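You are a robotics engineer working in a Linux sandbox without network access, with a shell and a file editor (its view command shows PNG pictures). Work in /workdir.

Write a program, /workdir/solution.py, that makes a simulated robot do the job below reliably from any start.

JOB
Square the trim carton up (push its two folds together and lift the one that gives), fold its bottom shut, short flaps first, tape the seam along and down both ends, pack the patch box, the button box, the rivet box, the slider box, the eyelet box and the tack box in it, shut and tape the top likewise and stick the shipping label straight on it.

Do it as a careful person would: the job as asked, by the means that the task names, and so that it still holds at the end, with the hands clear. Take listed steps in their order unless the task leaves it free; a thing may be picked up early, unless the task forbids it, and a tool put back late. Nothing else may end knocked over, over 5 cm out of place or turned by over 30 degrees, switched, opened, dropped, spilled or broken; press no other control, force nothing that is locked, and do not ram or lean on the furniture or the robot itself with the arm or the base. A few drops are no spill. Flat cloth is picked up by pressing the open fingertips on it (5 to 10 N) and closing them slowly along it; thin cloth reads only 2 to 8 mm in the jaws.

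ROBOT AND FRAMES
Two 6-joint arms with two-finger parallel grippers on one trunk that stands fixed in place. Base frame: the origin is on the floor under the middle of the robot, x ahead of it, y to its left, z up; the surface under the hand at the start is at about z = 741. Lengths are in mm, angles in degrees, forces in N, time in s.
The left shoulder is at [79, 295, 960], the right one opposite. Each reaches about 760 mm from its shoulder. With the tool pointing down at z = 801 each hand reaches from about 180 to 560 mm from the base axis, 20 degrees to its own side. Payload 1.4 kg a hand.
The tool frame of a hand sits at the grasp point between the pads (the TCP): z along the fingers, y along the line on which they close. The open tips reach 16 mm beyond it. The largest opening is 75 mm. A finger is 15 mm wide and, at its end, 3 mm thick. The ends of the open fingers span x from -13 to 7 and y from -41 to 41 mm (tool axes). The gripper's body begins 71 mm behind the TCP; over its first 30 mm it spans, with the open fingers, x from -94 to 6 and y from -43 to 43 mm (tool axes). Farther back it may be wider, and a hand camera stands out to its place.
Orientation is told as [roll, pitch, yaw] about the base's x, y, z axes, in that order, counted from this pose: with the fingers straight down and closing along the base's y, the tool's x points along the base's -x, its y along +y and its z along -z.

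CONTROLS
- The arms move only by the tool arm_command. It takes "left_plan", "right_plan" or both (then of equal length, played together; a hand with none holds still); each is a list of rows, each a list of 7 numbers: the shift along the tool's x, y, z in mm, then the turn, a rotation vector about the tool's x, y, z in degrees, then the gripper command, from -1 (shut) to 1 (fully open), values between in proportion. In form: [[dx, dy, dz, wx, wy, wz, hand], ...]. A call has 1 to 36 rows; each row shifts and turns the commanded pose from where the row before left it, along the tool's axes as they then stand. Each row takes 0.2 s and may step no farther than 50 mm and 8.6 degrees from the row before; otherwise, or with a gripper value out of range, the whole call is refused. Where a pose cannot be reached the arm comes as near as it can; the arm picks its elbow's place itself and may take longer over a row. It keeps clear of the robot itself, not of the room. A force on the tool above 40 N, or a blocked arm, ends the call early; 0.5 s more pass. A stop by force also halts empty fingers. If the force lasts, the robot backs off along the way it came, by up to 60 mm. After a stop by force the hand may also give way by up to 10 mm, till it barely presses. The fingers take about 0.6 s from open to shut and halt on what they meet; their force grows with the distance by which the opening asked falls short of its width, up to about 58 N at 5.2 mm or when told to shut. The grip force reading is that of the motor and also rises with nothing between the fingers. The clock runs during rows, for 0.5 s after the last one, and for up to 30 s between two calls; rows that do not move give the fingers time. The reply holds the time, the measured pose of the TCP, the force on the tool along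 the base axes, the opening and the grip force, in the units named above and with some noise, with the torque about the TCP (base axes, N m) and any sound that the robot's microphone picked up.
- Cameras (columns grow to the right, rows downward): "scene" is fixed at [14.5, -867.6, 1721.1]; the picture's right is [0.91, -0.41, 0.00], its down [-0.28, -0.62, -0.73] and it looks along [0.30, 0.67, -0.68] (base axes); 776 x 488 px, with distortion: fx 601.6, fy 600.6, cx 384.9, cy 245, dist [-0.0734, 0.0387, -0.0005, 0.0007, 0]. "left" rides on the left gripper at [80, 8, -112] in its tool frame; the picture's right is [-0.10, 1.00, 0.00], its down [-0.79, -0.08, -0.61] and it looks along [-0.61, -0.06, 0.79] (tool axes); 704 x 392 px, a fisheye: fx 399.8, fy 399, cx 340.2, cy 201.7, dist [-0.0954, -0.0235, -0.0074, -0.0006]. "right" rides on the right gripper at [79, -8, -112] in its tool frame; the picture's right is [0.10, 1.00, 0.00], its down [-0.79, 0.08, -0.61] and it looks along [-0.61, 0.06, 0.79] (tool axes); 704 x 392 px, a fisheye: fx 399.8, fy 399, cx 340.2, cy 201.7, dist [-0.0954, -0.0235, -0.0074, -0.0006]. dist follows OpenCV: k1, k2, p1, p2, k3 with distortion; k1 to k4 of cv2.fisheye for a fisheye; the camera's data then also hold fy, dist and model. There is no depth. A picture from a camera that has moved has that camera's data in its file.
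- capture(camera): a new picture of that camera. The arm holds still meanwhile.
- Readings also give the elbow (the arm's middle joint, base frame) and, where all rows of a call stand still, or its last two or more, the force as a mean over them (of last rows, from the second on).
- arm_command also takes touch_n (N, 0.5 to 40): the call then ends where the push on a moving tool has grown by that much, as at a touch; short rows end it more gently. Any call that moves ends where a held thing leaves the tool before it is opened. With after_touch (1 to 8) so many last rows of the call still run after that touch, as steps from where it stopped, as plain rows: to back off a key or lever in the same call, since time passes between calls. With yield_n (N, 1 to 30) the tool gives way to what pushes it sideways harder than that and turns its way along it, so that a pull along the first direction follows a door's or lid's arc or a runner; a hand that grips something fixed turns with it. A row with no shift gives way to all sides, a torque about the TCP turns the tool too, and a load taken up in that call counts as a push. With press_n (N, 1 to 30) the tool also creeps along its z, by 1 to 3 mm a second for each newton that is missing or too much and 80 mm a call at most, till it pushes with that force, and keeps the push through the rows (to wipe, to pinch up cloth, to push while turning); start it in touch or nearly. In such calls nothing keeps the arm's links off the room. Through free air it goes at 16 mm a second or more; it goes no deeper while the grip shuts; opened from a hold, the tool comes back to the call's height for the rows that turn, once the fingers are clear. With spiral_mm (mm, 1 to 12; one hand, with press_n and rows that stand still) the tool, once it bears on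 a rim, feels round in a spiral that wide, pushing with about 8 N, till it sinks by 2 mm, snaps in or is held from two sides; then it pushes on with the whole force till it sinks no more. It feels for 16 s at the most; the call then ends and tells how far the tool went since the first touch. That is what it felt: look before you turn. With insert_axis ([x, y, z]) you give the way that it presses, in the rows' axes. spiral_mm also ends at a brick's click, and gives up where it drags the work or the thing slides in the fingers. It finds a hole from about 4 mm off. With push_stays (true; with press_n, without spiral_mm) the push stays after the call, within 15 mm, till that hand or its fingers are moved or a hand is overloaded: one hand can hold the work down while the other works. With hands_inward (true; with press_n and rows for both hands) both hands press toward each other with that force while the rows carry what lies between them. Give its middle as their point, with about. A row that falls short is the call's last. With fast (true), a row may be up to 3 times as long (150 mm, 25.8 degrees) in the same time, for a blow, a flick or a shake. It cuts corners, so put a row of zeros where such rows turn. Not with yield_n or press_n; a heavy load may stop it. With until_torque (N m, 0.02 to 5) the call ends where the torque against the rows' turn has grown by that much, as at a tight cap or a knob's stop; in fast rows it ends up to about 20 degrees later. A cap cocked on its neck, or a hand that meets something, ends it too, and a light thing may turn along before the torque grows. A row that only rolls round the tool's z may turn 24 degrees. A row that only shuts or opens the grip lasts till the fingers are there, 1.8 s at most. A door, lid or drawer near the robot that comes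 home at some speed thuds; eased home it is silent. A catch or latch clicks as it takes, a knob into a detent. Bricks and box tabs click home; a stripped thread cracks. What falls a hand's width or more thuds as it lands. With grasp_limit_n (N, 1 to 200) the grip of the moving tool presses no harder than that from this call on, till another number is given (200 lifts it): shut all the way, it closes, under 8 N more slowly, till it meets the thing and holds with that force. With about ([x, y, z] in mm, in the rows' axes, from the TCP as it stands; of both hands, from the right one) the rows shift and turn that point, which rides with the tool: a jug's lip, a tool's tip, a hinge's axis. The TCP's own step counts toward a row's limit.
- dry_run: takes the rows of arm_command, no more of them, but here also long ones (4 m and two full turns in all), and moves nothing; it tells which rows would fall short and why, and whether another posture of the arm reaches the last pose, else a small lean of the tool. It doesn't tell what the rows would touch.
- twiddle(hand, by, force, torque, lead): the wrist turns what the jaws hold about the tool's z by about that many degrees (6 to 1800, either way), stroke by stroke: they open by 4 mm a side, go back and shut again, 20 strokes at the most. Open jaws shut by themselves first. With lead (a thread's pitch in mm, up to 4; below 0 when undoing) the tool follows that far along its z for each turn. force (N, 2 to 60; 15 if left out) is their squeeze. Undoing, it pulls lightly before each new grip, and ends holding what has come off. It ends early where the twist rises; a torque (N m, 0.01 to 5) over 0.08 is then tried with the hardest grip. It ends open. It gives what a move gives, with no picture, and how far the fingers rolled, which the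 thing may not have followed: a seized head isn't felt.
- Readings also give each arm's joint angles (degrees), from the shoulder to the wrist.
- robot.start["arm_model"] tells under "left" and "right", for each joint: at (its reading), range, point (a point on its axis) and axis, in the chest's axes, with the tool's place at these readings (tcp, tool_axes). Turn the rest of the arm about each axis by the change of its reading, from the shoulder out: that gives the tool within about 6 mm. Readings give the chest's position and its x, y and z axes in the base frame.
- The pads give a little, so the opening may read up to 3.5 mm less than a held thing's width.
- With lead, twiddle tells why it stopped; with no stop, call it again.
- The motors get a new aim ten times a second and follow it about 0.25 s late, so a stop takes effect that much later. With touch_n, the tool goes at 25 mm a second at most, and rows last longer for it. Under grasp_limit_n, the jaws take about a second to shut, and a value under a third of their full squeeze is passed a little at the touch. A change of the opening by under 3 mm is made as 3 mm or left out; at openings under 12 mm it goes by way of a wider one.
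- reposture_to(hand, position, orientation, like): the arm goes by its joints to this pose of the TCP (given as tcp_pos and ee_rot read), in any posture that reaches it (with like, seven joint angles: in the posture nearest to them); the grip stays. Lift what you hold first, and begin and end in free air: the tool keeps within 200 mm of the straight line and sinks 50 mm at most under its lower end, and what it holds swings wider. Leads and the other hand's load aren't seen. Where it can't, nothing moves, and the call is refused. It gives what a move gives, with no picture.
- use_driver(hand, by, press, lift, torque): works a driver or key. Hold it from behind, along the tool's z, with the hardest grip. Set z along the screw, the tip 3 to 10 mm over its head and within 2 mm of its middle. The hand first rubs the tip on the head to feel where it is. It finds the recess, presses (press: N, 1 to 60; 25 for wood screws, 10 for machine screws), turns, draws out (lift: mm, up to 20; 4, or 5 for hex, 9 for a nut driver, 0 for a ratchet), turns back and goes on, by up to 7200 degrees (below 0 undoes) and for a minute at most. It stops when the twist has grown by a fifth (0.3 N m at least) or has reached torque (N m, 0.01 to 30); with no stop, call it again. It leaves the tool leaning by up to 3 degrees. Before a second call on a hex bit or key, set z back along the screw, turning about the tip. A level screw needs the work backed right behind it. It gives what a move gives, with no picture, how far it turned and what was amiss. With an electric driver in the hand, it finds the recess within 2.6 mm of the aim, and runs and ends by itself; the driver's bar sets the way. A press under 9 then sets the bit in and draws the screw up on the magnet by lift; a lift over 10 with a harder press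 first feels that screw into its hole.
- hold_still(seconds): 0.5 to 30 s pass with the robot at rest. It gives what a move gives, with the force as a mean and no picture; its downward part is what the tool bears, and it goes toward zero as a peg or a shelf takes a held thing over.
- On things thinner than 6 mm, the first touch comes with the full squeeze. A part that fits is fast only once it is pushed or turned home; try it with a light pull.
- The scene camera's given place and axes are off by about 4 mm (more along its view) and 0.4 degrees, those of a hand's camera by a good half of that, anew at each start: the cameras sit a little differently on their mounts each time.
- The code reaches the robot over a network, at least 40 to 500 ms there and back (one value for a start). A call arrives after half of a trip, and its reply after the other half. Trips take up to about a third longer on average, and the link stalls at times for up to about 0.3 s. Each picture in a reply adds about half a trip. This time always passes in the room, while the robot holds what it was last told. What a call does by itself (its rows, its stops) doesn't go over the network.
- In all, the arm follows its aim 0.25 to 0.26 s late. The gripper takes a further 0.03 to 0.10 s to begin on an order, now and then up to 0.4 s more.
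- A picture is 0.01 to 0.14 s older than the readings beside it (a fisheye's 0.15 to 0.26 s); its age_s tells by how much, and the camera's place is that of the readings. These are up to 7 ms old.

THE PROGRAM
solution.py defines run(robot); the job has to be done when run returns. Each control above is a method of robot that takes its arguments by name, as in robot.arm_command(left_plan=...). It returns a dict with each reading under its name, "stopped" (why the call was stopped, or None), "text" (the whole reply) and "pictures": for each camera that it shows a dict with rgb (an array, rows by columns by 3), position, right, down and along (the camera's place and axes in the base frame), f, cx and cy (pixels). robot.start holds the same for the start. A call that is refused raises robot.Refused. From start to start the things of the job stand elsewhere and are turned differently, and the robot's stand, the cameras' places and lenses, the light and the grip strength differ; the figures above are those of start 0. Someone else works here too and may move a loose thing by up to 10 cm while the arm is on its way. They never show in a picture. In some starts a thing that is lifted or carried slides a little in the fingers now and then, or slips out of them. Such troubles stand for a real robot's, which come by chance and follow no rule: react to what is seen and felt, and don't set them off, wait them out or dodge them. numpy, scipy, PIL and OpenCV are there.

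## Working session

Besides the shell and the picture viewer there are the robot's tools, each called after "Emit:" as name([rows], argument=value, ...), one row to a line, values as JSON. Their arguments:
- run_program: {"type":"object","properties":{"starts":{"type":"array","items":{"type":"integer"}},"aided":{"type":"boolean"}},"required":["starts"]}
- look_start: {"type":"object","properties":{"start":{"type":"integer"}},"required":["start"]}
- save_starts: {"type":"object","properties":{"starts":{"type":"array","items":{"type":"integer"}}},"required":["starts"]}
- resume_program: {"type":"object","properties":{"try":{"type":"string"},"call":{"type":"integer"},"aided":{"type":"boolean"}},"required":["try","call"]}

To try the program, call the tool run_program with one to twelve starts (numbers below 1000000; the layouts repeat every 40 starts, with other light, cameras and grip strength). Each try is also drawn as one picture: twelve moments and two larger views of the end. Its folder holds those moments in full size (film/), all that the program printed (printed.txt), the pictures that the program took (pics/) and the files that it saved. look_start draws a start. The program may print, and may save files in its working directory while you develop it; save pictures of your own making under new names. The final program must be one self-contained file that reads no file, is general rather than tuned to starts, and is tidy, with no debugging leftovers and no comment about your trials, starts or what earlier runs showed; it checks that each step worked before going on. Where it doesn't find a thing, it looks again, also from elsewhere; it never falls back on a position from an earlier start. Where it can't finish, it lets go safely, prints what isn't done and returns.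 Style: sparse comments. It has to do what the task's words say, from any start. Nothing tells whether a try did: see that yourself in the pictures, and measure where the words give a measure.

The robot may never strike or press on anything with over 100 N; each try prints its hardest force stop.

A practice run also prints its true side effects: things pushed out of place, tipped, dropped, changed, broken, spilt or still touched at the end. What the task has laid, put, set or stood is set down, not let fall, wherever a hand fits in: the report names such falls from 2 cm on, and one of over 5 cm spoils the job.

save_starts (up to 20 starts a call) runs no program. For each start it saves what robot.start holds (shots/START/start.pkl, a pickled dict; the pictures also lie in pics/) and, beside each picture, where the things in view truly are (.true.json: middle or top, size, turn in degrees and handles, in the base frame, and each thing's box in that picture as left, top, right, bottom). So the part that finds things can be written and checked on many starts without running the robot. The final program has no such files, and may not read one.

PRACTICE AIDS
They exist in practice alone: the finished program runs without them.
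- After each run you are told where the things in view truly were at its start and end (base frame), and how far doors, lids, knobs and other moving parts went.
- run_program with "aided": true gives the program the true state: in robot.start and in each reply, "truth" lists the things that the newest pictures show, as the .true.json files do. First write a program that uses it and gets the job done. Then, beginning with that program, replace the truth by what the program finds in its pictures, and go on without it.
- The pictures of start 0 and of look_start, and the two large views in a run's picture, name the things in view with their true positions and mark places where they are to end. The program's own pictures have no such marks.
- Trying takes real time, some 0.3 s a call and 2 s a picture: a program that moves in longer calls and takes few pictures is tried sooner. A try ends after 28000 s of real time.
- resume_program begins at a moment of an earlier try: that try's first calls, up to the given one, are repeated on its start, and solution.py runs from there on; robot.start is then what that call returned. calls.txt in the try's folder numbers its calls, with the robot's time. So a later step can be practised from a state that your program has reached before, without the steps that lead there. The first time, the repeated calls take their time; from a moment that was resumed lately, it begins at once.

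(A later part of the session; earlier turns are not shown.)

```bash
cd /workdir && cat >> h1.py <<'EOF'
def straddle(a, C, d, gam, gap, F, up=0, n=0):
    m = C.R[:,0]; R = axes(-EZ*cos(gam) - m*sin(gam), m*cos(gam) - EZ*sin(gam))
    pt = V(7 if gam > 0 else -13, 0, 16)
    P = C.centre + m*d + EZ*(52.25+up) - C.R[:,1]*n
    return a.bend("left", (P - R@pt, R, gap/37.5-1), -EZ*F, pt), pt, P
EOF
cat > k15.py <<'EOF'
from k14 import *
def arm_gap(ql,qr):
    (P,r),(Q,t)=a.spheres('left',ql),a.spheres('right',qr)
    d=cdist(P,Q)-r[:,None]-t; i,j=np.unravel_index(d.argmin(),d.shape); return d.min(),i-len(P),j-len(Q)
for al in (10,20):
  g=gun_grip(al); a.load['right']=gun_spheres(g); a.grip['right']=-.4
  for c,yaw in [((385,-60),55),((385,-60),65),((410,-60),60)]:
    for z in (877,796):
      C=stand(*c,yaw,z); mg,Q=seq('right',tape(c,yaw,z+52,g)); o='%d %s %d %d: R%d'%(al,c,yaw,z,mg)
      for gam in (15,30,45):
        try:
          P=straddle(a,C,50,gam,50,0)[0]; straddle(a,C,50,gam,50,20); m1,(q,)=seq('left',[P]); a.grip['left']=.3
          o+=' H%d:%d/%d'%(gam,m1,min(arm_gap(q,x)[0] for x in Q[:5]))
        except Failed: o+=' H%d:-'%gam
      for lean,gam in ((20,20),(30,30),(45,30),(30,15)):
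        try:
          P=pusher(a,'left',*hinge(C,0),90,36,lean,0,0,gam=gam,t=0)[0]; m1,(q,)=seq('left',[P]); a.grip['left']=-1
          G=[arm_gap(q,x) for x in Q[4:]]; k=np.argmin([x[0] for x in G])
          o+=' S%d,%d:%d/%d@%d(%d,%d)'%(lean,gam,m1,G[k][0],k+4,*G[k][1:])
        except Failed: o+=' S-'
      print(o)
EOF
python3 k15.py
```

```text
10 (385, -60) 55 877: R34 H15:21/15 H30:46/45 H45:59/74 S20,20:29/11@5(-23,-20) S30,30:51/21@5(-63,-18) S45,30:42/23@5(-63,-18) S30,15:20/21@5(-63,-18)
10 (385, -60) 55 796: R22 H15:38/15 H30:63/45 H45:49/74 S20,20:46/11@5(-23,-20) S30,30:57/21@5(-63,-18) S45,30:42/23@5(-63,-18) S30,15:37/21@5(-63,-18)
10 (385, -60) 65 877: R25 H15:20/15 H30:43/45 H45:63/74 S20,20:36/11@5(-23,-20) S30,30:59/21@5(-63,-18) S45,30:48/23@5(-63,-18) S30,15:32/21@5(-63,-18)
10 (385, -60) 65 796: R14 H15:37/15 H30:60/45 H45:53/74 S20,20:53/11@5(-23,-20) S30,30:64/21@5(-63,-18) S45,30:48/23@5(-63,-18) S30,15:48/21@5(-63,-18)
10 (410, -60) 60 877: R30 H15:18/15 H30:44/45 H45:64/74 S20,20:28/11@5(-23,-20) S30,30:52/21@5(-63,-18) S45,30:44/23@5(-63,-18) S30,15:21/21@5(-63,-18)
10 (410, -60) 60 796: R21 H15:35/15 H30:61/45 H45:54/74 S20,20:45/11@5(-23,-20) S30,30:59/21@5(-63,-18) S45,30:44/23@5(-63,-18) S30,15:38/21@5(-63,-18)
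20 (385, -60) 55 877: R34 H15:21/15 H30:46/45 H45:59/74 S20,20:29/11@5(-23,-20) S30,30:51/21@5(-63,-18) S45,30:42/23@5(-63,-18) S30,15:20/21@5(-63,-18)
20 (385, -60) 55 796: R32 H15:38/14 H30:63/45 H45:49/74 S20,20:46/11@5(-23,-20) S30,30:57/21@5(-63,-18) S45,30:42/23@5(-63,-18) S30,15:37/21@5(-63,-18)
20 (385, -60) 65 877: R32 H15:20/14 H30:43/45 H45:63/74 S20,20:36/11@5(-23,-20) S30,30:59/21@5(-63,-18) S45,30:48/23@5(-63,-18) S30,15:32/21@5(-63,-18)
20 (385, -60) 65 796: R23 H15:37/14 H30:60/45 H45:53/74 S20,20:53/11@5(-23,-20) S30,30:64/21@5(-63,-18) S45,30:48/23@5(-63,-18) S30,15:48/21@5(-63,-18)
20 (410, -60) 60 877: R35 H15:18/14 H30:44/45 H45:64/74 S20,20:28/11@5(-23,-20) S30,30:52/21@5(-63,-18) S45,30:44/23@5(-63,-18) S30,15:21/21@5(-63,-18)
20 (410, -60) 60 796: R29 H15:35/14 H30:61/45 H45:54/74 S20,20:45/11@5(-23,-20) S30,30:59/21@5(-63,-18) S45,30:44/23@5(-63,-18) S30,15:38/21@5(-63,-18)
```

```bash
cd /workdir && sed -n '/^def run/,$p' runs/034_start7/solution.py | head -24; echo; sed -n '/^def run/,$p' runs/026_start7/solution.py; grep -n "def pinch" -A12 bot0.py; grep -h "red tape gun" runs/004_start0/*.txt runs/015_start7/*.txt runs/036_start7/cal.txt 2>/dev/null | head -1 | grep -o '{"name": "red tape gun[^}]*}' | head -2
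```

```text
def run(robot):
    b = mkbot(robot); assume(b,(404,-16,877),rz(0)@EY,-EZ,lb=59,rb=54)
    b.look()
    c,m,n,Z = frame(b); y0 = yaw_of(m)
    b.move(**{s: fk(b,s,(-15,12,90,55,60,60)) for s in SIDES})
    p,R,_ = nip(c,y0,Z)
    b.move(left=(p-R[:,2]*60,R,0.6))
    b.go(left=(p,R,0.6)); b.go(left=(p,R,-1),n=3); b.look()
    c1 = V(390,-20,0)
    path = []
    for f in np.linspace(0,1,16)[1:]:
        path.append(nip(c+(c1-c)*f, y0+(70-y0)*f, Z))
    assume(b,(390,-20,877),rz(35)@EY,-EZ,lb=59,rb=54)
    b.play({"left":path}); b.look()
    assume(b,(390,-20,877),rz(70)@EY,-EZ,lb=59,rb=54)
    p,R = b.cmd["left"]
    b.go(left=(p,R,0),n=3); b.go(left=(p-R[:,2]*70,R,0)); b.look()
    c,m,n,Z = frame(b)
    b.quiet = True
    def P(s,*a):
        return palm(b,s,c+m*(45 if s=="left" else -50),n*(1 if s=="left" else -1),86.5,Z,*a,tilt=20 if s=="left" else 10,roll=-8 if s=="left" else -38)
    b.move(left=fk(b,"left",(5,15,95,45,45,40),-1))
    b.move(**{s:P(s,0,66,35,0,0,35)[0] for s in SIDES})
    for a in [(0,62,35,25,100,0),(12,63,35,25,350,0),(25,66,35,22,500,0),(40,72,35,18,600,0),(55,78,35,10,700,0),(70,85,35,4,700,0),(90,93,35,0,700,0)]:

def run(robot):
    b = mkbot(robot); assume(b,(403,-10,877),rz(-3)@EY,-EZ)
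    p,R = b.cmd["right"]
    b.go(right=(p+V(8,45,10),R),step=10); b.look()
    for k in range(4):
        c,m,n,Z,g = walls(b)
        if abs(g-90)<2: break
        p,R = b.cmd["right"]
        b.go(right=(p+m*170*sin(90-g),R),step=10); b.look()
    b.go(right=(*b.cmd["right"],0),n=3)
    p,R = b.cmd["right"]
    b.go(right=(p+V(0,-30,30),rpy(0,-55,90))); b.look()
    c,m,n,Z,g = walls(b)
    print(c,m,Z,g)
    b.move(right=(V(440,-200,1045),rpy(15,-50,60),-1))
    sp = lambda th, **k: both(lambda s: shortpose(c-n*s*12,m,Z,s,th,r=68,**k))
    b.move(**sp(0,off=50,up=0))
    for th in (0,15,30,45,60,75,90,105,120,135,135):
        assume(b,(403,-10,877),rz(-3)@EY,-EZ,lb=th,rb=th)
        b.push(**sp(th))
        b.look()
    b.look("right")
    b.go(**sp(90,up=10),step=10)
    b.go(**sp(20,up=10),step=15)
    b.look(); b.look("left")
    b.hold(5)
170:def pinch(H,yaw,e,lean=-50,flip=1,along=40,r=55,ef=None):
171-    Y=rz(yaw); f=Y@V(-cos(e),0,sin(e)); h=Y@V(0,1,0)
172-    R=axes(-f*cos(lean)+h*sin(lean),h*flip)
173-    if ef is not None: f=Y@V(-cos(ef),0,sin(ef))
174-    return H+f*r+h*along,R
175-
176-def tell3(b):
177-    t = true_pose(b)
178-    cur = {x["name"]: x for x in b.last.get("truth", [])} or b.truth
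179-    print("      C", t and (I(t[0]) + " e1 " + I(t[1][:,0]*100) + " e3 " + I(t[1][:,2]*100) + " %.0f" % t[2]), " ".join("%s=%.0f" % ("".join(w[0] for w in n.split()[2:]), v["now"]) for n, v in sorted(cur.items()) if "now" in v and abs(v["now"]) > 1.5))
180-Bot.tell = tell3
181-def look(b, c="scene"):
182-    b.snap(c); b.tell()
```

```bash
cd /workdir && grep -n "def nip" -A6 runs/034_start7/solution.py; grep -rh "red tape gun" runs/*/printed.txt runs/*/log.txt runs/*/state.txt shots/*/pics/*.true.json 2>/dev/null | grep -o '{["'"'"']name["'"'"']: ["'"'"']red tape gun[^}]*}' | sort | uniq | head -4; grep -l "red tape gun" shots/*/pics/*.true.json | head -3; grep -l "tape gun" runs/*/solution.py | head -3; sed -n '/^def run/,$p' runs/015_start7/solution.py | head -16
```

```text
559:def nip(c, yaw, Z, off=40, lean=40, r=62, g=-1):
560-    m = rz(yaw) @ EY; n = rz(yaw) @ EX
561-    return c - n*86.5 + m*off + EZ*(Z+r), axes(-EZ*cos(lean) - m*sin(lean), m), g
562-def yaw_of(m): return math.degrees(math.atan2(-m[0], m[1]))
563-def run(robot):
564-    b = mkbot(robot); assume(b,(404,-16,877),rz(0)@EY,-EZ,lb=59,rb=54)
565-    b.look()
{"name": "red tape gun", "centre": [408.0, -498.0, 769.0], "size": [307.0, 125.0, 58.0], "yaw": -6.0, "tilt": 0, "foot_top_z": [740.0, 798.0], "handles": [[313.0, -506.0, 769.0]]}
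{"name": "red tape gun", "centre": [487.0, -608.0, 769.0], "size": [307.0, 125.0, 58.0], "yaw": -6.0, "tilt": 0, "foot_top_z": [740.0, 798.0], "handles": [[392.0, -615.0, 769.0]]}
{"name": "red tape gun", "centre": [494.0, -637.0, 769.0], "size": [307.0, 125.0, 58.0], "yaw": 3.0, "tilt": 0, "foot_top_z": [740.0, 798.0], "handles": [[402.0, -659.0, 769.0]]}
{"name": "red tape gun", "centre": [503.0, -584.0, 769.0], "size": [307.0, 125.0, 58.0], "yaw": 5.0, "tilt": 0, "foot_top_z": [740.0, 798.0], "handles": [[411.0, -610.0, 769.0]]}
runs/015_start7/solution.py
runs/016_start7/solution.py
runs/017_start7/solution.py
def run(robot):
    b = Bot(robot)
    b.go(right=(V(380,-300,980), rpy(0,0,0), 1))
    b.go(right=(V(400,-560,900), rpy(0,-30,-15), 1))
    b.snap("right"); print(b.truth.get("red tape gun"))
    b.go(right=(V(420,-570,880), rpy(0,-35,-6), 1))
    b.snap("right"); print(b.truth.get("red tape gun"))
    b.go(right=(V(440,-500,880), rpy(-20,-35,-6), 1))
    b.snap("right"); print(b.truth.get("red tape gun"))
    print([t for t in b.truth.values() if "tape" in t["name"]])
```

```bash
cd /workdir && python3 - <<'EOF'
s=open('h1.py').read()
s=s.replace("ROLLER = V(169,-24,8)","ROLLER = V(169,-26,0)").replace("return V(gx,0,0), np.column","return V(gx,0,-6), np.column").replace("for z in (-2,20)]","for z in (-9,9)]").replace("for z in (-8,8,24)]","for z in (-17,0,17)]").replace("for z in (-10,20)]","for z in (-16,16)]")
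s+='''
def yaw_of(C): return math.degrees(math.atan2(-C.R[0,0], C.R[1,0]))
def nip(C, off=40, lean=40, r=62):
    m = C.R[:,0]
    return C.centre + C.R[:,1]*86.5 + m*off + EZ*(50.5+r), axes(-EZ*cos(lean) - m*sin(lean), m)
def back(P, d, g=None): return (P[0] - P[1][:,2]*d, P[1]) + (() if g is None else (g,))
def turn_carton(a, C, x, y, yaw):
    a.jaws("left", 0.2)
    a.travel(left=back(nip(C), 75))
    a.go(left=nip(C), step=20); a.jaws("left", SHUT)
    c1 = V(x, y, C.centre[2]); y0 = yaw_of(C)
    way = [stand(*(C.centre+(c1-C.centre)*f)[:2], y0+(yaw-y0)*f, C.centre[2], C.flaps) for f in np.linspace(0,1,9)[1:]]
    a.room.pop("carton")
    a.go(left=[nip(c) for c in way], step=15)
    C = see(a, way[-1])
    a.jaws("left", 0.2); a.go(left=back(a.cmd["left"], 80))
    return see(a, C)
def gun_frame(t):
    G = rz(t["yaw"]); return V(*t["handles"][0]) + G@V(65,0,0), G
def on_gun(O, G, grip): return O + G@grip[0], G@grip[1]
def settle(a, s, pose, n=2, tol=1.5):
    for k in range(n):
        p, R = a.pose(s)
        if norm(pose[0]-p) < tol: break
        a.go(**{s: (a.cmd[s][0] + (pose[0]-p)*0.8, a.cmd[s][1])})
def take_gun(a, O, G, grip):
    P = on_gun(O, G, grip)
    a.jaws("right", 0.6)
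    a.travel(right=back(P, 90)); a.go(right=P, step=15); settle(a, "right", P)
    print("take", rep(a,"right"), I(P[0]))
    w = a.jaws("right", SHUT); a.room.pop("gun", None)
    a.load["right"] = gun_spheres(grip); a.weight["right"] = (4.4, (V(45,15,0)-grip[0])@grip[1])
    a.go(right=(P[0]+EZ*80, P[1]), step=15)
    print("lifted", rep(a,"right"))
def put_gun(a, O, G, grip):
    P = on_gun(O, G, grip)
    a.travel(right=(P[0]+EZ*70, P[1]), speed=0.7); a.go(right=(P[0]+EZ*3, P[1]), step=12)
    a.weight["right"] = (0, V(0,0,0)); a.go(right=P, rows=4)
    print("put", rep(a,"right"), I(P[0]))
    a.jaws("right", 0.6); a.load["right"] = np.zeros((0,4)); a.go(right=back(P, 90))
    a.room["gun"] = [block(O+G@V(29,18,0), (154,63,29), G)]
def gun_seen(a):
    a.picture("right"); t = a.robot.cur.get("red tape gun"); print("   gun", t and (t["centre"], t["yaw"], t["tilt"], t["handles"])); return t
'''
open('h1.py','w').write(s)
EOF
cat h1.py > t1.py; cat >> t1.py <<'EOF'
def run(robot):
    a = mkarms(robot); r = a.robot
    a.room["feeder"] = [block((577,-409,778),(60,60,37),rz(5))]
    C = see(a, stand(400,0,-3,flaps=(0,93,0,93,0,0,0,0)))
    a.travel(right=(V(400,-560,900), rpy(0,-30,-15)))
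    t = gun_seen(a) or {"yaw":-6,"handles":[[392,-615,769]]}
    O, G = gun_frame(t)
    take_gun(a, O, G, gun_grip(25,s=1)); gun_seen(a)
    G = rz(60); O = V(330,-520,769) + G@V(35,0,0)
    put_gun(a, O, G, gun_grip(25,s=1)); t = gun_seen(a)
    r.mem["gun"] = gun_frame(t) if t else (O,G)
    C = turn_carton(a, C, 395, -55, 57)
    ix = {"left":0,"right":2}; gam = {"left":32,"right":5}
    HW = {s: hinge(C, ix[s]) for s in SIDES}
    def P(s,*x,**k): return pusher(a,s,*HW[s],*x,gam=gam[s],**k)
    a.go(rows=3, **{s:(*a.cmd[s],SHUT) for s in SIDES})
    a.travel(**{s:P(s,0,68,50,0,0,off=30)[0] for s in SIDES})
    for th,T,psi in [(0,60,75),(15,280,60),(30,400,45),(45,450,33),(60,480,20),(75,500,10),(90,520,0)]:
        tg = {s:P(s,th,68,50-th*20/90,0,T,psi) for s in SIDES}
        a.go(step=8,**{s:tg[s][0] for s in SIDES})
        print(th, [(I(a.force(s,tg[s][1])), I(tipat(a,s,tg[s][1])-tg[s][2])) for s in SIDES])
        C.flaps[[0,2]] = th; C = see(a, C)
    a.go(step=12,**{s:[P(s,th,r_,35,0,0,off=o)[0] for th,r_,o in ((70,68,0),(45,68,0),(30,80,30))] for s in SIDES})
    C.flaps[[0,2]] = 48; C = see(a, C); r.mem["C"] = (C.centre, C.R, C.shear, C.flaps)
    a.picture("left")
EOF
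python3 mk.py t1.py 38 88
```

```text
mock ok, 60 s (cpu 1)
! #94 r:finger-fixed0=6
! #95 r:finger-fixed0=6
! #99 r:load-fixed0=-1
! #100 r:load-fixed0=-3 r:finger-fixed0=6
! #101 r:finger-fixed0=6 r:load-fixed0=-3
! #102 r:joint=5
! #113 r:joint=5
```

Emit:
resume_program(try="038_start7", call=88, aided=true)

```text
start 7: the program ran to its end; ended at 194 s after 45 calls; force stops 0; side effects: none; picture: runs/040_start7/film.png
truly, at the start (base frame, mm): trim carton middle [406.0, -35.0, 743.0], turned -93.0 degrees; patch box middle [633.0, 15.0, 759.0], turned -124.0 degrees; trim carton inside top [361.0, -33.0, 829.0], turned -93.0 degrees; button box middle [359.0, 185.0, 757.0], turned 148.0 degrees; rivet box middle [633.0, 206.0, 755.0], turned -108.0 degrees; slider box middle [594.0, 301.0, 755.0], turned -48.0 degrees; eyelet box middle [635.0, -131.0, 754.0], turned 81.0 degrees; tack box middle [361.0, 346.0, 754.0], turned 72.0 degrees; shipping label middle [516.0, -414.0, 815.0], turned -85.0 degrees; trim carton front bottom flap middle [312.0, -30.0, 743.0], turned to 0.0 degrees (shut 90.0, open 0.0); trim carton left bottom flap middle [318.0, 5.0, 750.0], turned to 0.0 degrees (shut 90.0, open 0.0); trim carton left wall middle [408.0, 1.0, 750.0], turned to 2.0 degrees (shut 90.0, open 0.0); trim carton back bottom flap middle [305.0, -200.0, 753.0], turned to 0.0 degrees (shut 90.0, open 0.0); trim carton back wall middle [398.0, -204.0, 753.0], turned to 178.0 degrees (shut 90.0, open 0.0); trim carton right bottom flap middle [307.0, -235.0, 746.0], turned to -0.0 degrees (shut 90.0, open 0.0); trim carton right wall middle [397.0, -240.0, 746.0], turned to 2.0 degrees (shut 90.0, open 0.0)
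truly, at the end (base frame, mm): trim carton middle [372.0, -71.0, 877.0], turned -35.0 degrees; patch box middle [633.0, 15.0, 759.0], turned -124.0 degrees; button box middle [358.0, 188.0, 757.0], turned 149.0 degrees; rivet box middle [633.0, 206.0, 755.0], turned -108.0 degrees; eyelet box middle [635.0, -131.0, 754.0], turned 81.0 degrees; tack box middle [361.0, 346.0, 754.0], turned 72.0 degrees; shipping label middle [516.0, -414.0, 815.0], turned -85.0 degrees; trim carton front bottom flap middle [373.0, -69.0, 971.0], turned to 2.9 degrees (shut 90.0, open 0.0); trim carton back bottom flap middle [456.0, 42.0, 956.0], turned to 49.3 degrees (shut 90.0, open 0.0); trim carton left bottom flap middle [358.0, 43.0, 926.0], turned to 88.0 degrees (shut 90.0, open 0.0); trim carton right bottom flap middle [488.0, -46.0, 925.0], turned to 88.6 degrees (shut 90.0, open 0.0); trim carton back wall middle [475.0, 69.0, 877.0], turned to 91.5 degrees (shut 90.0, open 0.0); trim carton left wall middle [324.0, 69.0, 877.0], turned to 88.5 degrees (shut 90.0, open 0.0); trim carton right wall middle [523.0, -71.0, 877.0], turned to 88.5 degrees (shut 90.0, open 0.0); trim carton front top flap middle [371.0, -72.0, 784.0], turned to -1.4 degrees (shut 90.0, open 0.0); trim carton left top flap middle [323.0, 69.0, 788.0], turned to -0.5 degrees (shut 90.0, open 0.0)
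truly, parts that move: trim carton front bottom flap turns from 90 (shut) to 0 (open) degrees: 0 at the start, -0.6 to 15.1 on the way, 2.9 at the end; trim carton left bottom flap turns from 90 (shut) to 0 (open) degrees: 0 at the start, 0 to 159.9 on the way, 88 at the end; trim carton left wall turns from 90 (shut) to 0 (open) degrees: 2 at the start, 2 to 89.6 on the way, 88.5 at the end; trim carton back bottom flap turns from 90 (shut) to 0 (open) degrees: 0 at the start, -2.4 to 90.3 on the way, 49.3 at the end; trim carton back wall turns from 90 (shut) to 0 (open) degrees: 178 at the start, 90.4 to 178 on the way, 91.5 at the end; trim carton right bottom flap turns from 90 (shut) to 0 (open) degrees: -0 at the start, -0 to 161.7 on the way, 88.6 at the end; trim carton right wall turns from 90 (shut) to 0 (open) degrees: 2 at the start, 2 to 89.6 on the way, 88.5 at the end; trim carton right top flap turns from 90 (shut) to 0 (open) degrees: 0.1 at the start, 0 to 0.1 on the way, 0 at the end
```

```bash
cd /workdir && ./last.sh
```

```text
/workdir/runs/040_start7
      #89 C 400,0,877 yaw -3 e3 0,0,100 shear 88 flaps -2,93,0,93 | 0,0,0,0 e2
   gun ([503.0, -584.0, 769.0], 5.0, 0, [[411.0, -610.0, 769.0]])
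take r 441,-609,764 rpy 0,-26,4 lag 4,2,-6 F 1,0,-3 w 59.7 441,-607,763
lifted r 438,-605,834 rpy 1,-25,4 lag 3,-3,9 F -1,0,2 w 21.8
   gun ([500.0, -583.0, 839.0], 5.0, 1, [[409.0, -609.0, 840.0]])
put r 329,-525,769 rpy -1,-25,60 lag 1,5,-6 F 1,1,-4 w 21.8 330,-520,763
   gun ([346.0, -462.0, 769.0], 60.0, 0, [[315.0, -551.0, 769.0]])
      #111 C 387,-48,879 yaw 55 e3 -1,-1,100 shear 88 flaps -2,89,0,90 | 0,0,1,0 e2
      #114 C 388,-47,877 yaw 55 e3 0,0,100 shear 88 flaps -2,88,0,89 | 0,0,1,0 e1
0 [('1,-1,0', '-3,2,-4'), ('3,4,-3', '-4,-3,0')]
      #118 C 384,-52,877 yaw 55 e3 0,0,100 shear 88 flaps -2,88,0,89 | 0,0,1,0 e1
15 [('-1,-4,-1', '2,9,-9'), ('3,6,-3', '-5,-8,-6')]
      #120 C 386,-50,877 yaw 56 e3 0,0,100 shear 88 flaps 11,88,10,89 | 0,0,1,0 e2
30 [('-3,-7,-4', '13,20,-11'), ('6,9,-7', '-14,-19,-17')]
      #122 C 387,-48,877 yaw 56 e3 0,0,100 shear 88 flaps 20,88,15,89 | 0,0,-1,0 e2
45 [('-3,-8,-6', '18,25,-11'), ('6,9,-6', '-29,-31,-33')]
      #124 C 390,-44,877 yaw 56 e3 0,0,100 shear 88 flaps 39,88,7,89 | 0,0,-2,0 e1
60 [('-3,-6,-6', '18,25,-13'), ('5,9,-8', '-35,-37,-33')]
      #126 C 392,-40,877 yaw 56 e3 0,0,100 shear 88 flaps 64,88,3,89 | 0,0,-3,0 e2
75 [('-2,-3,-6', '10,19,-13'), ('5,9,-12', '-30,-30,-17')]
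      #128 C 406,-24,877 yaw 53 e3 0,0,100 shear 90 flaps 88,90,3,90 | 0,0,-3,0 e2
90 [('0,-6,-11', '11,22,0'), ('5,8,-16', '-22,-22,-1')]
      #130 C 411,-17,876 yaw 53 e3 0,0,100 shear 90 flaps 90,90,3,90 | 0,0,-3,0 e2
      #132 C 424,-1,877 yaw 55 e3 0,0,100 shear 88 flaps 49,88,3,89 | 0,0,-3,0 e1
```

```bash
cd /workdir && cat >> h1.py <<'EOF'
def push_pair(a, C, ix, gam, plan, look=False):
    """plan rows: angle, radius, lean, gap"""
    HW = {s: hinge(C, ix[s]) for s in SIDES}
    f = {s: 1.0 for s in SIDES}
    for th, r, lean, gap in plan:
        tg = {s: pusher(a, s, *HW[s], th, r, lean, gap, f[s]*r*sin(min(th+4, 170)-th+90), psi=94-th, gam=gam[s]) for s in SIDES}
        a.go(step=10, **{s: tg[s][0] for s in SIDES})
        for s in SIDES:
            n = -HW[s][1]*cos(th) - EZ*sin(th)
            f[s] = float(np.clip(0.25*f[s] + 0.75*(a.force(s, tg[s][1])@n), 0, 13))
        print("%d" % th, [(I(a.force(s,tg[s][1])), I(tipat(a,s,tg[s][1])-tg[s][2])) for s in SIDES])
        C.flaps[list(ix.values())] = th; expect(a, C)
        if look and round(th) % 30 == 0: see(a, C)
    return HW
EOF
cat h1.py > t1.py; cat >> t1.py <<'EOF'
def run(robot):
    a = mkarms(robot); r = a.robot
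    C = see(a, stand(388,-47,55,flaps=(0,90,0,90,0,0,0,0)))
    ix = {"left":0,"right":2}; gam = {"left":32,"right":10}
    HW = {s: hinge(C, ix[s]) for s in SIDES}
    def P(s,*x,**k): return pusher(a,s,*HW[s],*x,gam=gam[s],**k)
    a.go(rows=3, **{s:(*a.cmd[s],SHUT) for s in SIDES})
    a.travel(**{s:P(s,0,70,50,0,0,off=30)[0] for s in SIDES})
    push_pair(a, C, ix, gam, [(th,70,50-th*20/90,0) for th in np.arange(0,91,7.5)], True)
    a.go(step=12,**{s:[P(s,th,r_,35,0,0,off=o)[0] for th,r_,o in ((70,68,0),(45,68,0),(30,80,30))] for s in SIDES})
    C.flaps[[0,2]] = 48; C = see(a, C); r.mem["C"] = (C.centre, C.R, C.shear, C.flaps)
    a.picture("left")
    a.travel(left=REST)
    take_gun(a, *r.mem["gun"], gun_grip(20)); gun_seen(a)
    a.jaws("left", 1)
    a.travel(left=straddle(a,C,50,35,72,0,up=85)[0])
    for up,gap,F in [(50,72,2),(35,62,12),(18,52,15),(0,48,17)]:
        P,pt,X = straddle(a,C,50,35,gap,F,up=up)
        a.go(left=P, step=10); print(up, I(a.force("left",pt)), I(tipat(a,"left",pt)-X))
        C = see(a, C)
EOF
python3 mk.py t1.py 40 114
```

```text
mock ok, 48 s (cpu 1)
! #116 r:joint=5
! #141 r:finger-gun0=-9 r:finger-fixed0=3
! #142 r:finger-fixed0=3 r:finger-gun0=-9
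! #151 l:body-carton6=-5 l:body-carton4=-1
! #153 l:body-carton4=-14 l:body-carton6=-14 l:wrist-carton4=-3 l:wrist-carton6=4
```

Emit:
resume_program(try="040_start7", call=114, aided=true)

```text
start 7: the program ran to its end; ended at 229 s after 41 calls; force stops 0; side effects: tc carton back bottom is still touched; tc carton front bottom is still touched; tc gun is still touched; picture: runs/041_start7/film.png
truly, at the start (base frame, mm): trim carton middle [406.0, -35.0, 743.0], turned -93.0 degrees; patch box middle [633.0, 15.0, 759.0], turned -124.0 degrees; trim carton inside top [361.0, -33.0, 829.0], turned -93.0 degrees; button box middle [359.0, 185.0, 757.0], turned 148.0 degrees; rivet box middle [633.0, 206.0, 755.0], turned -108.0 degrees; slider box middle [594.0, 301.0, 755.0], turned -48.0 degrees; eyelet box middle [635.0, -131.0, 754.0], turned 81.0 degrees; tack box middle [361.0, 346.0, 754.0], turned 72.0 degrees; shipping label middle [516.0, -414.0, 815.0], turned -85.0 degrees; trim carton front bottom flap middle [312.0, -30.0, 743.0], turned to 0.0 degrees (shut 90.0, open 0.0); trim carton left bottom flap middle [318.0, 5.0, 750.0], turned to 0.0 degrees (shut 90.0, open 0.0); trim carton left wall middle [408.0, 1.0, 750.0], turned to 2.0 degrees (shut 90.0, open 0.0); trim carton back bottom flap middle [305.0, -200.0, 753.0], turned to 0.0 degrees (shut 90.0, open 0.0); trim carton back wall middle [398.0, -204.0, 753.0], turned to 178.0 degrees (shut 90.0, open 0.0); trim carton right bottom flap middle [307.0, -235.0, 746.0], turned to -0.0 degrees (shut 90.0, open 0.0); trim carton right wall middle [397.0, -240.0, 746.0], turned to 2.0 degrees (shut 90.0, open 0.0)
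truly, at the end (base frame, mm): trim carton middle [333.0, -117.0, 877.0], turned -35.0 degrees; patch box middle [633.0, 15.0, 759.0], turned -124.0 degrees; trim carton inside top [383.0, -46.0, 922.0], turned -35.0 degrees; rivet box middle [633.0, 206.0, 755.0], turned -108.0 degrees; slider box middle [594.0, 301.0, 755.0], turned -48.0 degrees; eyelet box middle [635.0, -131.0, 754.0], turned 81.0 degrees; tack box middle [361.0, 346.0, 754.0], turned 72.0 degrees; shipping label middle [516.0, -414.0, 815.0], turned -85.0 degrees; trim carton left bottom flap middle [321.0, -4.0, 924.0], turned to 90.0 degrees (shut 90.0, open 0.0); trim carton front bottom flap middle [358.0, -82.0, 928.0], turned to 90.3 degrees (shut 90.0, open 0.0); trim carton left wall middle [286.0, 22.0, 877.0], turned to 87.7 degrees (shut 90.0, open 0.0); trim carton back bottom flap middle [414.0, -14.0, 928.0], turned to 89.7 degrees (shut 90.0, open 0.0); red tape gun middle [344.0, -459.0, 843.0], turned 60.0 degrees; trim carton back wall middle [439.0, 21.0, 877.0], turned to 92.3 degrees (shut 90.0, open 0.0); trim carton right bottom flap middle [451.0, -92.0, 924.0], turned to 90.1 degrees (shut 90.0, open 0.0); trim carton left top flap middle [286.0, 22.0, 788.0], turned to -0.5 degrees (shut 90.0, open 0.0)
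truly, parts that move: trim carton front bottom flap turns from 90 (shut) to 0 (open) degrees: 0 at the start, -0.6 to 90.3 on the way, 90.3 at the end; trim carton left bottom flap turns from 90 (shut) to 0 (open) degrees: 0 at the start, 0 to 92.6 on the way, 90 at the end; trim carton left wall turns from 90 (shut) to 0 (open) degrees: 2 at the start, 2 to 87.8 on the way, 87.7 at the end; trim carton back bottom flap turns from 90 (shut) to 0 (open) degrees: 0 at the start, -2.4 to 90.3 on the way, 89.7 at the end; trim carton back wall turns from 90 (shut) to 0 (open) degrees: 178 at the start, 92.2 to 178 on the way, 92.3 at the end; trim carton right bottom flap turns from 90 (shut) to 0 (open) degrees: -0 at the start, -0 to 93.1 on the way, 90.1 at the end; trim carton right wall turns from 90 (shut) to 0 (open) degrees: 2 at the start, 2 to 87.8 on the way, 87.8 at the end; trim carton front top flap turns from 90 (shut) to 0 (open) degrees: 0.8 at the start, 0.8 to 2.2 on the way, 1.7 at the end
```

```bash
cd /workdir && ./last.sh
```

```text
/workdir/runs/041_start7
      #115 C 388,-46,877 yaw 55 e3 0,0,100 shear 88 flaps -2,88,0,89 | 0,0,0,0 e1
0 [('1,-2,0', '-3,2,-3'), ('3,4,-2', '-3,-2,2')]
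      #119 C 384,-52,877 yaw 56 e3 0,0,100 shear 88 flaps -2,88,1,89 | 0,0,0,0 e2
7 [('0,-3,-1', '4,8,-4'), ('2,4,-1', '-2,0,3')]
15 [('-1,-4,-1', '6,9,-3'), ('4,5,-3', '-2,-3,1')]
22 [('-2,-6,-2', '10,12,-2'), ('5,7,-4', '-3,-4,0')]
30 [('-3,-6,-3', '10,11,-3'), ('5,7,-5', '-1,-2,1')]
      #124 C 388,-47,877 yaw 55 e3 0,0,100 shear 88 flaps 26,88,27,89 | 0,0,0,0 e2
37 [('-3,-4,-3', '6,6,-6'), ('4,6,-5', '0,0,1')]
45 [('-3,-4,-4', '5,6,-5'), ('4,5,-6', '0,-2,1')]
52 [('-2,-4,-4', '5,6,-3'), ('3,4,-6', '0,-1,0')]
60 [('-2,-4,-5', '5,7,-2'), ('2,3,-6', '0,-1,-1')]
      #129 C 387,-48,877 yaw 55 e3 0,0,100 shear 88 flaps 60,89,62,89 | 0,0,0,0 e2
67 [('-2,-3,-5', '4,5,-3'), ('2,3,-7', '0,-3,0')]
75 [('-1,-2,-6', '3,5,-3'), ('2,3,-8', '-1,-4,-1')]
82 [('-1,-2,-6', '2,4,1'), ('1,1,-7', '-1,-4,-4')]
90 [('0,-1,-7', '2,4,1'), ('1,2,-10', '-1,-5,3')]
      #134 C 386,-49,877 yaw 55 e3 0,0,100 shear 88 flaps 90,90,90,90 | 0,0,0,0 e1
      #136 C 386,-49,877 yaw 55 e3 0,0,100 shear 88 flaps 48,89,49,89 | 0,0,0,0 e1
take r 329,-526,763 rpy 1,20,-120 lag 2,5,-5 F 1,1,-3 w 60.5 330,-525,763
lifted r 330,-522,838 rpy 0,21,-120 lag 0,-3,5 F -1,-1,1 w 21.8
   gun ([344.0, -458.0, 843.0], 60.0, 1, [[312.0, -548.0, 845.0]])
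50 1,-1,-2 -8,6,-5
      #149 C 386,-49,877 yaw 55 e3 0,0,100 shear 88 flaps 51,89,49,89 | 0,0,0,0 e2
35 0,0,-9 -14,11,-16
      #151 C 386,-48,877 yaw 55 e3 0,0,100 shear 88 flaps 72,89,73,89 | 0,0,0,0 e2
18 1,0,-12 -17,10,-16
      #153 C 386,-48,877 yaw 55 e3 0,0,100 shear 88 flaps 89,90,90,90 | 0,0,0,0 e2
0 3,-2,-21 -16,9,1
      #155 C 386,-48,877 yaw 55 e3 0,0,100 shear 88 flaps 90,90,90,90 | 0,0,0,0 e2
```

```bash
cd /workdir && cat >> h1.py <<'EOF'
class Taper:
    def __init__(s, a, C, grip):
        s.a, s.C, s.grip = a, C, grip
        s.m, s.n = unit(C.R[:,0]*V(1,1,0)), unit(C.R[:,1]*V(1,1,0))
        s.pt = (ROLLER - grip[0])@grip[1]; s.top = C.centre + EZ*52.25
        s.trim = a.robot.mem.get("trim", np.zeros(3))
    def loc(s, v): return V(v@s.m, v@s.n, v[2])
    def pose(s, d, h, phi, fm=0, fz=0):
        P = gun_hand(s.grip, s.top + s.m*d + EZ*h + s.trim, s.m, phi)
        return s.a.bend("right", P, s.m*fm + EZ*fz, s.pt)
    def at(s):
        p, R = s.a.pose("right"); G = R@s.grip[1].T
        return s.loc(p + R@s.pt - s.top), math.degrees(math.atan2(-G[:,0]@s.m, -G[2,0])), G[2,2]*57.3
    def to(s, d, h, phi, fm=0, fz=0, step=8, free=(1,)):
        s.a.go(right=s.pose(d, h, phi, fm, fz), step=step)
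        x, f, roll = s.at(); e = V(d, 0, h) - x
        for k in free: s.trim = s.trim + (s.m, s.n, EZ)[k]*e[k]*0.6
        s.a.robot.mem["trim"] = s.trim
        print("#%d"%s.a.robot.n, (d,h,phi), "at", I(x), "phi %.0f roll %.0f F" % (f, roll), I(s.loc(s.a.force("right", s.pt))), "w", s.a.width("right"), "L", I(s.loc(s.a.force("left", V(7,0,16)))))
def shot(a, C, *cams):
    for c in cams or ("scene",):
        C = see(a, C, c)
        for n, t in a.robot.cur.items():
            if "tape" in n and n != "red tape gun": print("   ", t)
    return C
EOF
cat h1.py > t1.py; cat >> t1.py <<'EOF'
def run(robot):
    a = mkarms(robot); r = a.robot
    C = stand(386,-48,55,flaps=(90,90,90,90,0,0,0,0)); expect(a, C)
    T = Taper(a, C, gun_grip(20))
    a.travel(right=T.pose(-175,-45,-3), speed=0.7)
    T.to(-150,-48,-3, free=(0,1,2)); T.to(-145,-48,-3, free=(0,1,2)); shot(a,C)
    T.to(-135,-48,-3, fm=2, free=(1,2)); T.to(-135,-48,-3, fm=5, free=(1,2)); shot(a,C)
    T.to(-135,-25,-3, fm=5,fz=2); T.to(-135,-5,0, fm=4,fz=3); shot(a,C)
    T.to(-131,9,2, fm=4,fz=-1); T.to(-120,12,4, fm=3,fz=-5); T.to(-90,12,6, fm=3,fz=-7); shot(a,C,"scene","left")
    T.to(-50,12,8, fm=3,fz=-8);T.to(-10,12,10, fm=3,fz=-8); shot(a,C,"scene","left")
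EOF
python3 mk.py t1.py 41 155
```

```text
mock ok, 27 s (cpu 0)
! #158 r:load-carton3=-5
! #160 r:load-carton3=-12 r:load-carton4=-2 r:load-carton6=-13 r:load-carton7=-10
! #161 r:load-carton3=-22 r:load-carton4=-2 r:load-carton6=-16 r:load-carton7=-16
! #163 r:load-carton3=-17 r:load-carton4=-13 r:load-carton6=-22 r:load-carton7=-22
! #164 r:load-carton4=-7 r:load-carton6=-7 r:load-carton7=-4
! #166 r:load-carton4=3 r:load-carton6=1 r:load-carton7=-1
! #167 r:load-carton4=8 r:load-carton6=-14 r:load-carton7=-14
! #168 r:load-carton2=2 r:load-carton6=-17 r:load-carton7=-14
! #171 r:load-carton2=2 r:load-carton6=-22 r:load-carton7=-18 r:load-carton4=1 r:load-carton5=8
! #172 r:load-carton2=3 r:load-carton4=-8 r:load-carton5=-7 r:load-carton6=-21 r:load-carton7=-10 finger/load=19 body/load=-11
```

Emit:
resume_program(try="041_start7", call=155, aided=true)

```text
start 7: the program ran to its end; ended at 258 s after 19 calls; force stops 0; side effects: tc carton back bottom is still touched; tc carton front bottom is still touched; tc gun is still touched; picture: runs/042_start7/film.png
truly, at the start (base frame, mm): trim carton middle [406.0, -35.0, 743.0], turned -93.0 degrees; patch box middle [633.0, 15.0, 759.0], turned -124.0 degrees; trim carton inside top [361.0, -33.0, 829.0], turned -93.0 degrees; button box middle [359.0, 185.0, 757.0], turned 148.0 degrees; rivet box middle [633.0, 206.0, 755.0], turned -108.0 degrees; slider box middle [594.0, 301.0, 755.0], turned -48.0 degrees; eyelet box middle [635.0, -131.0, 754.0], turned 81.0 degrees; tack box middle [361.0, 346.0, 754.0], turned 72.0 degrees; shipping label middle [516.0, -414.0, 815.0], turned -85.0 degrees; trim carton front bottom flap middle [312.0, -30.0, 743.0], turned to 0.0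 degrees (shut 90.0, open 0.0); trim carton left bottom flap middle [318.0, 5.0, 750.0], turned to 0.0 degrees (shut 90.0, open 0.0); trim carton left wall middle [408.0, 1.0, 750.0], turned to 2.0 degrees (shut 90.0, open 0.0); trim carton back bottom flap middle [305.0, -200.0, 753.0], turned to 0.0 degrees (shut 90.0, open 0.0); trim carton back wall middle [398.0, -204.0, 753.0], turned to 178.0 degrees (shut 90.0, open 0.0); trim carton right bottom flap middle [307.0, -235.0, 746.0], turned to -0.0 degrees (shut 90.0, open 0.0); trim carton right wall middle [397.0, -240.0, 746.0], turned to 2.0 degrees (shut 90.0, open 0.0)
truly, at the end (base frame, mm): trim carton middle [333.0, -119.0, 877.0], turned -35.0 degrees; patch box middle [633.0, 15.0, 759.0], turned -124.0 degrees; trim carton inside top [383.0, -48.0, 922.0], turned -35.0 degrees; button box middle [358.0, 188.0, 757.0], turned 149.0 degrees; rivet box middle [633.0, 206.0, 755.0], turned -108.0 degrees; slider box middle [594.0, 301.0, 755.0], turned -48.0 degrees; eyelet box middle [635.0, -131.0, 754.0], turned 81.0 degrees; tack box middle [361.0, 346.0, 754.0], turned 72.0 degrees; shipping label middle [516.0, -414.0, 815.0], turned -85.0 degrees; trim carton left bottom flap middle [320.0, -5.0, 924.0], turned to 90.1 degrees (shut 90.0, open 0.0); trim carton front bottom flap middle [358.0, -83.0, 928.0], turned to 90.3 degrees (shut 90.0, open 0.0); trim carton left wall middle [286.0, 21.0, 877.0], turned to 87.8 degrees (shut 90.0, open 0.0); trim carton back bottom flap middle [413.0, -16.0, 928.0], turned to 90.1 degrees (shut 90.0, open 0.0); red tape gun middle [398.0, -58.0, 1088.0], turned -1.0 degrees; trim carton back wall middle [438.0, 20.0, 877.0], turned to 92.2 degrees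 (shut 90.0, open 0.0); trim carton right bottom flap middle [450.0, -93.0, 924.0], turned to 90.4 degrees (shut 90.0, open 0.0)
truly, parts that move: trim carton front bottom flap turns from 90 (shut) to 0 (open) degrees: 0 at the start, -0.2 to 90.3 on the way, 90.3 at the end; trim carton left bottom flap turns from 90 (shut) to 0 (open) degrees: 0 at the start, 0 to 90.1 on the way, 90.1 at the end; trim carton left wall turns from 90 (shut) to 0 (open) degrees: 2 at the start, 2 to 87.8 on the way, 87.8 at the end; trim carton back bottom flap turns from 90 (shut) to 0 (open) degrees: 0 at the start, -2.4 to 90.3 on the way, 90.1 at the end; trim carton back wall turns from 90 (shut) to 0 (open) degrees: 178 at the start, 92.2 to 178 on the way, 92.2 at the end; trim carton right bottom flap turns from 90 (shut) to 0 (open) degrees: -0 at the start, -0 to 90.4 on the way, 90.4 at the end; trim carton right wall turns from 90 (shut) to 0 (open) degrees: 2 at the start, 2 to 87.8 on the way, 87.8 at the end; trim carton front top flap turns from 90 (shut) to 0 (open) degrees: 1 at the start, 0.5 to 3.1 on the way, 2.2 at the end
```

```bash
cd /workdir && ./last.sh; ls runs/042*/pics/*.png
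```

```text
/workdir/runs/042_start7
#157 (-150, -48, -3) at -149,4,-48 phi -4 roll -0 F 0,-1,-1 w 21.8 L -4,0,-21
#158 (-145, -48, -3) at -145,2,-48 phi -4 roll -0 F 0,-1,-1 w 21.8 L -4,0,-21
      #159 C 385,-49,877 yaw 55 e3 0,0,100 shear 88 flaps 90,90,90,90 | 0,0,0,0 e2
#160 (-135, -48, -3) at -147,3,-47 phi -2 roll -0 F 2,-1,-2 w 21.8 L -4,0,-21
#161 (-135, -48, -3) at -149,5,-47 phi -2 roll -0 F 5,-2,-2 w 21.8 L -4,0,-21
      #162 C 385,-49,877 yaw 55 e3 0,0,100 shear 88 flaps 90,90,90,90 | 0,0,0,0 e2
#163 (-135, -25, -3) at -149,1,-23 phi -2 roll -1 F 5,-2,-1 w 21.8 L -4,0,-21
#164 (-135, -5, 0) at -141,-14,11 phi 1 roll -3 F 3,-1,-1 w 21.8 L -4,0,-21
      #165 C 385,-49,877 yaw 55 e3 0,0,100 shear 88 flaps 90,90,90,90 | 0,0,0,0 e1
#166 (-131, 9, 2) at -67,6,16 phi -8 roll -0 F 1,0,-5 w 21.8 L -4,0,-21
#167 (-120, 12, 4) at -61,7,16 phi -5 roll 0 F 1,-2,-9 w 21.8 L -4,0,-21
#168 (-90, 12, 6) at -45,0,17 phi -1 roll -0 F 1,-2,-12 w 21.8 L -4,0,-21
      #169 C 385,-49,877 yaw 55 e3 0,0,100 shear 88 flaps 90,90,90,90 | 0,0,0,0 e2
      #170 C 385,-49,877 yaw 55 e3 0,0,100 shear 88 flaps 90,90,90,90 | 0,0,0,0 e2
#171 (-50, 12, 8) at -13,-4,18 phi 2 roll -1 F 1,-2,-12 w 21.8 L -4,0,-21
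#172 (-10, 12, 10) at 5,-4,19 phi 6 roll -1 F 1,-2,-12 w 21.8 L -4,0,-21
      #173 C 385,-49,877 yaw 55 e3 0,0,100 shear 88 flaps 90,90,90,90 | 0,0,0,0 e2
      #174 C 385,-49,877 yaw 55 e3 0,0,100 shear 88 flaps 90,90,90,90 | 0,0,0,0 e2
runs/042_start7/pics/195_scene.png
runs/042_start7/pics/199_scene.png
runs/042_start7/pics/202_scene.png
runs/042_start7/pics/205_scene.png
runs/042_start7/pics/209_scene.png
runs/042_start7/pics/210_left.png
runs/042_start7/pics/213_scene.png
runs/042_start7/pics/214_left.png
```

```bash
cd /workdir && cat > vw.py <<'EOF'
"""vw.py run cols scale [x0,y0,x1,y1 crop for scene] [indices]: montage of the run's pictures"""
import sys,glob,cv2,numpy as np
d=glob.glob('/workdir/runs/%03d_*'%int(sys.argv[1].split(':')[0]))
d=[x for x in d if ':' not in sys.argv[1] or x.endswith('start'+sys.argv[1].split(':')[1])][0]
cols,sc=int(sys.argv[2]),float(sys.argv[3])
fs=sorted(glob.glob(d+'/pics/*.png'),key=lambda f:int(f.split('/')[-1].split('_')[0]))
crop=eval(sys.argv[4]) if len(sys.argv)>4 else None
if len(sys.argv)>5:
    sel=sys.argv[5]
    fs=[f for f in fs if sel in f] if sel.isalpha() else [fs[i] for i in eval(sel+',')]
ims=[]
for f in fs:
    i=cv2.imread(f); s=sc
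    if crop and 'scene' in f: i=i[crop[1]:crop[3],crop[0]:crop[2]]
    elif crop: s=sc*(crop[2]-crop[0])/i.shape[1]
    i=cv2.resize((255*(i/255.)**.75).astype(np.uint8),None,fx=s,fy=s,interpolation=cv2.INTER_CUBIC if s>1 else cv2.INTER_AREA)
    cv2.putText(i,f.split('/')[-1][:-4],(4,14),0,0.45,(0,255,255),1); ims.append(i)
h=max(i.shape[0] for i in ims); w=max(i.shape[1] for i in ims)
ims=[np.pad(i,((0,h-i.shape[0]+2),(0,w-i.shape[1]+2),(0,0))) for i in ims]
while len(ims)%cols: ims.append(ims[0]*0)
cv2.imwrite('/workdir/tmp/m.png',np.vstack([np.hstack(ims[k:k+cols]) for k in range(0,len(ims),cols)]))
EOF
python3 vw.py 42 4 1.4 250,90,480,340
```

```text
(no output)
```

View /workdir/tmp/m.png

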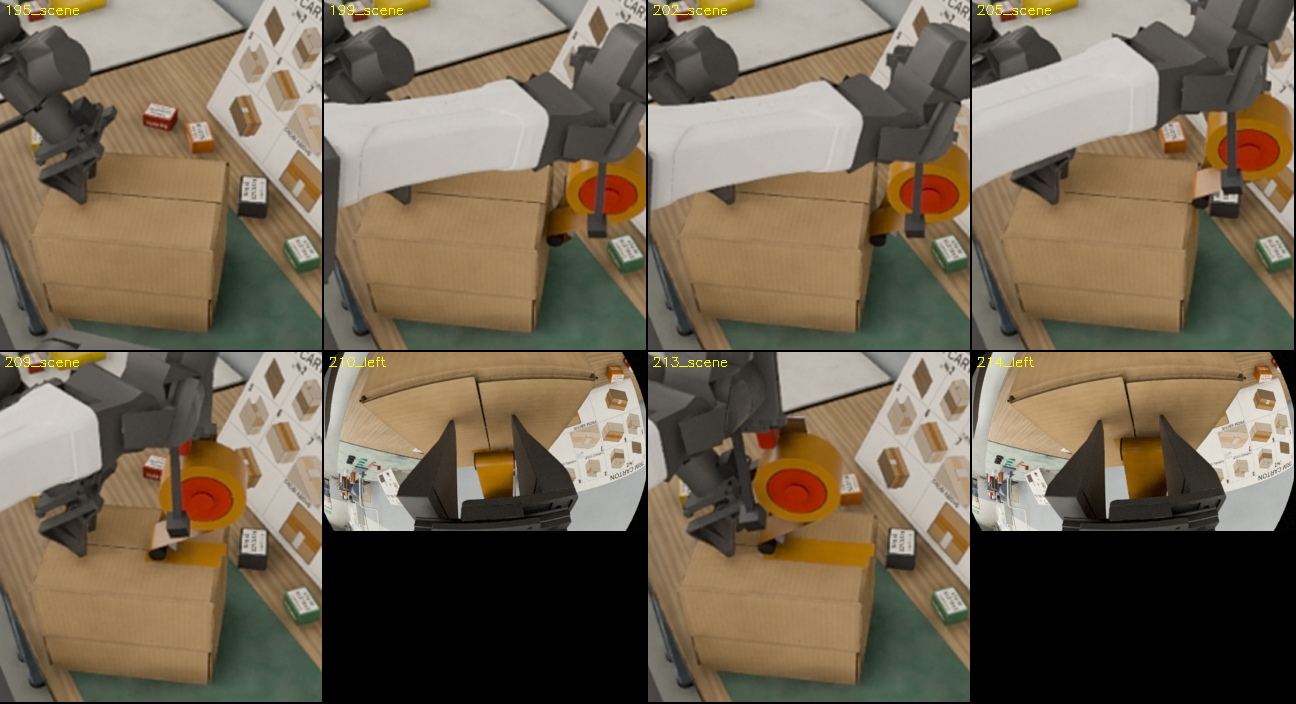

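```bash
cd /workdir && python3 - <<'EOF'
from dev2 import *
g=lambda i:(255*(i/255.)**.7).astype(np.uint8)
L=lambda n:load('runs/042_start7/pics/%s.png'%n).rgb
ims=[cv2.resize(g(L(n)[170:290,370:480]),None,fx=4,fy=4,interpolation=cv2.INTER_CUBIC) for n in ('202_scene','205_scene')]+[cv2.resize(g(L('213_scene')[170:290,320:430]),None,fx=4,fy=4,interpolation=cv2.INTER_CUBIC)]
ims+=[cv2.resize(g(L(n)[120:360,240:460]),None,fx=2,fy=2,interpolation=cv2.INTER_CUBIC) for n in ('210_left','214_left')]
save('tmp/m.png',ims,3)
EOF
```

```text
(no output)
```

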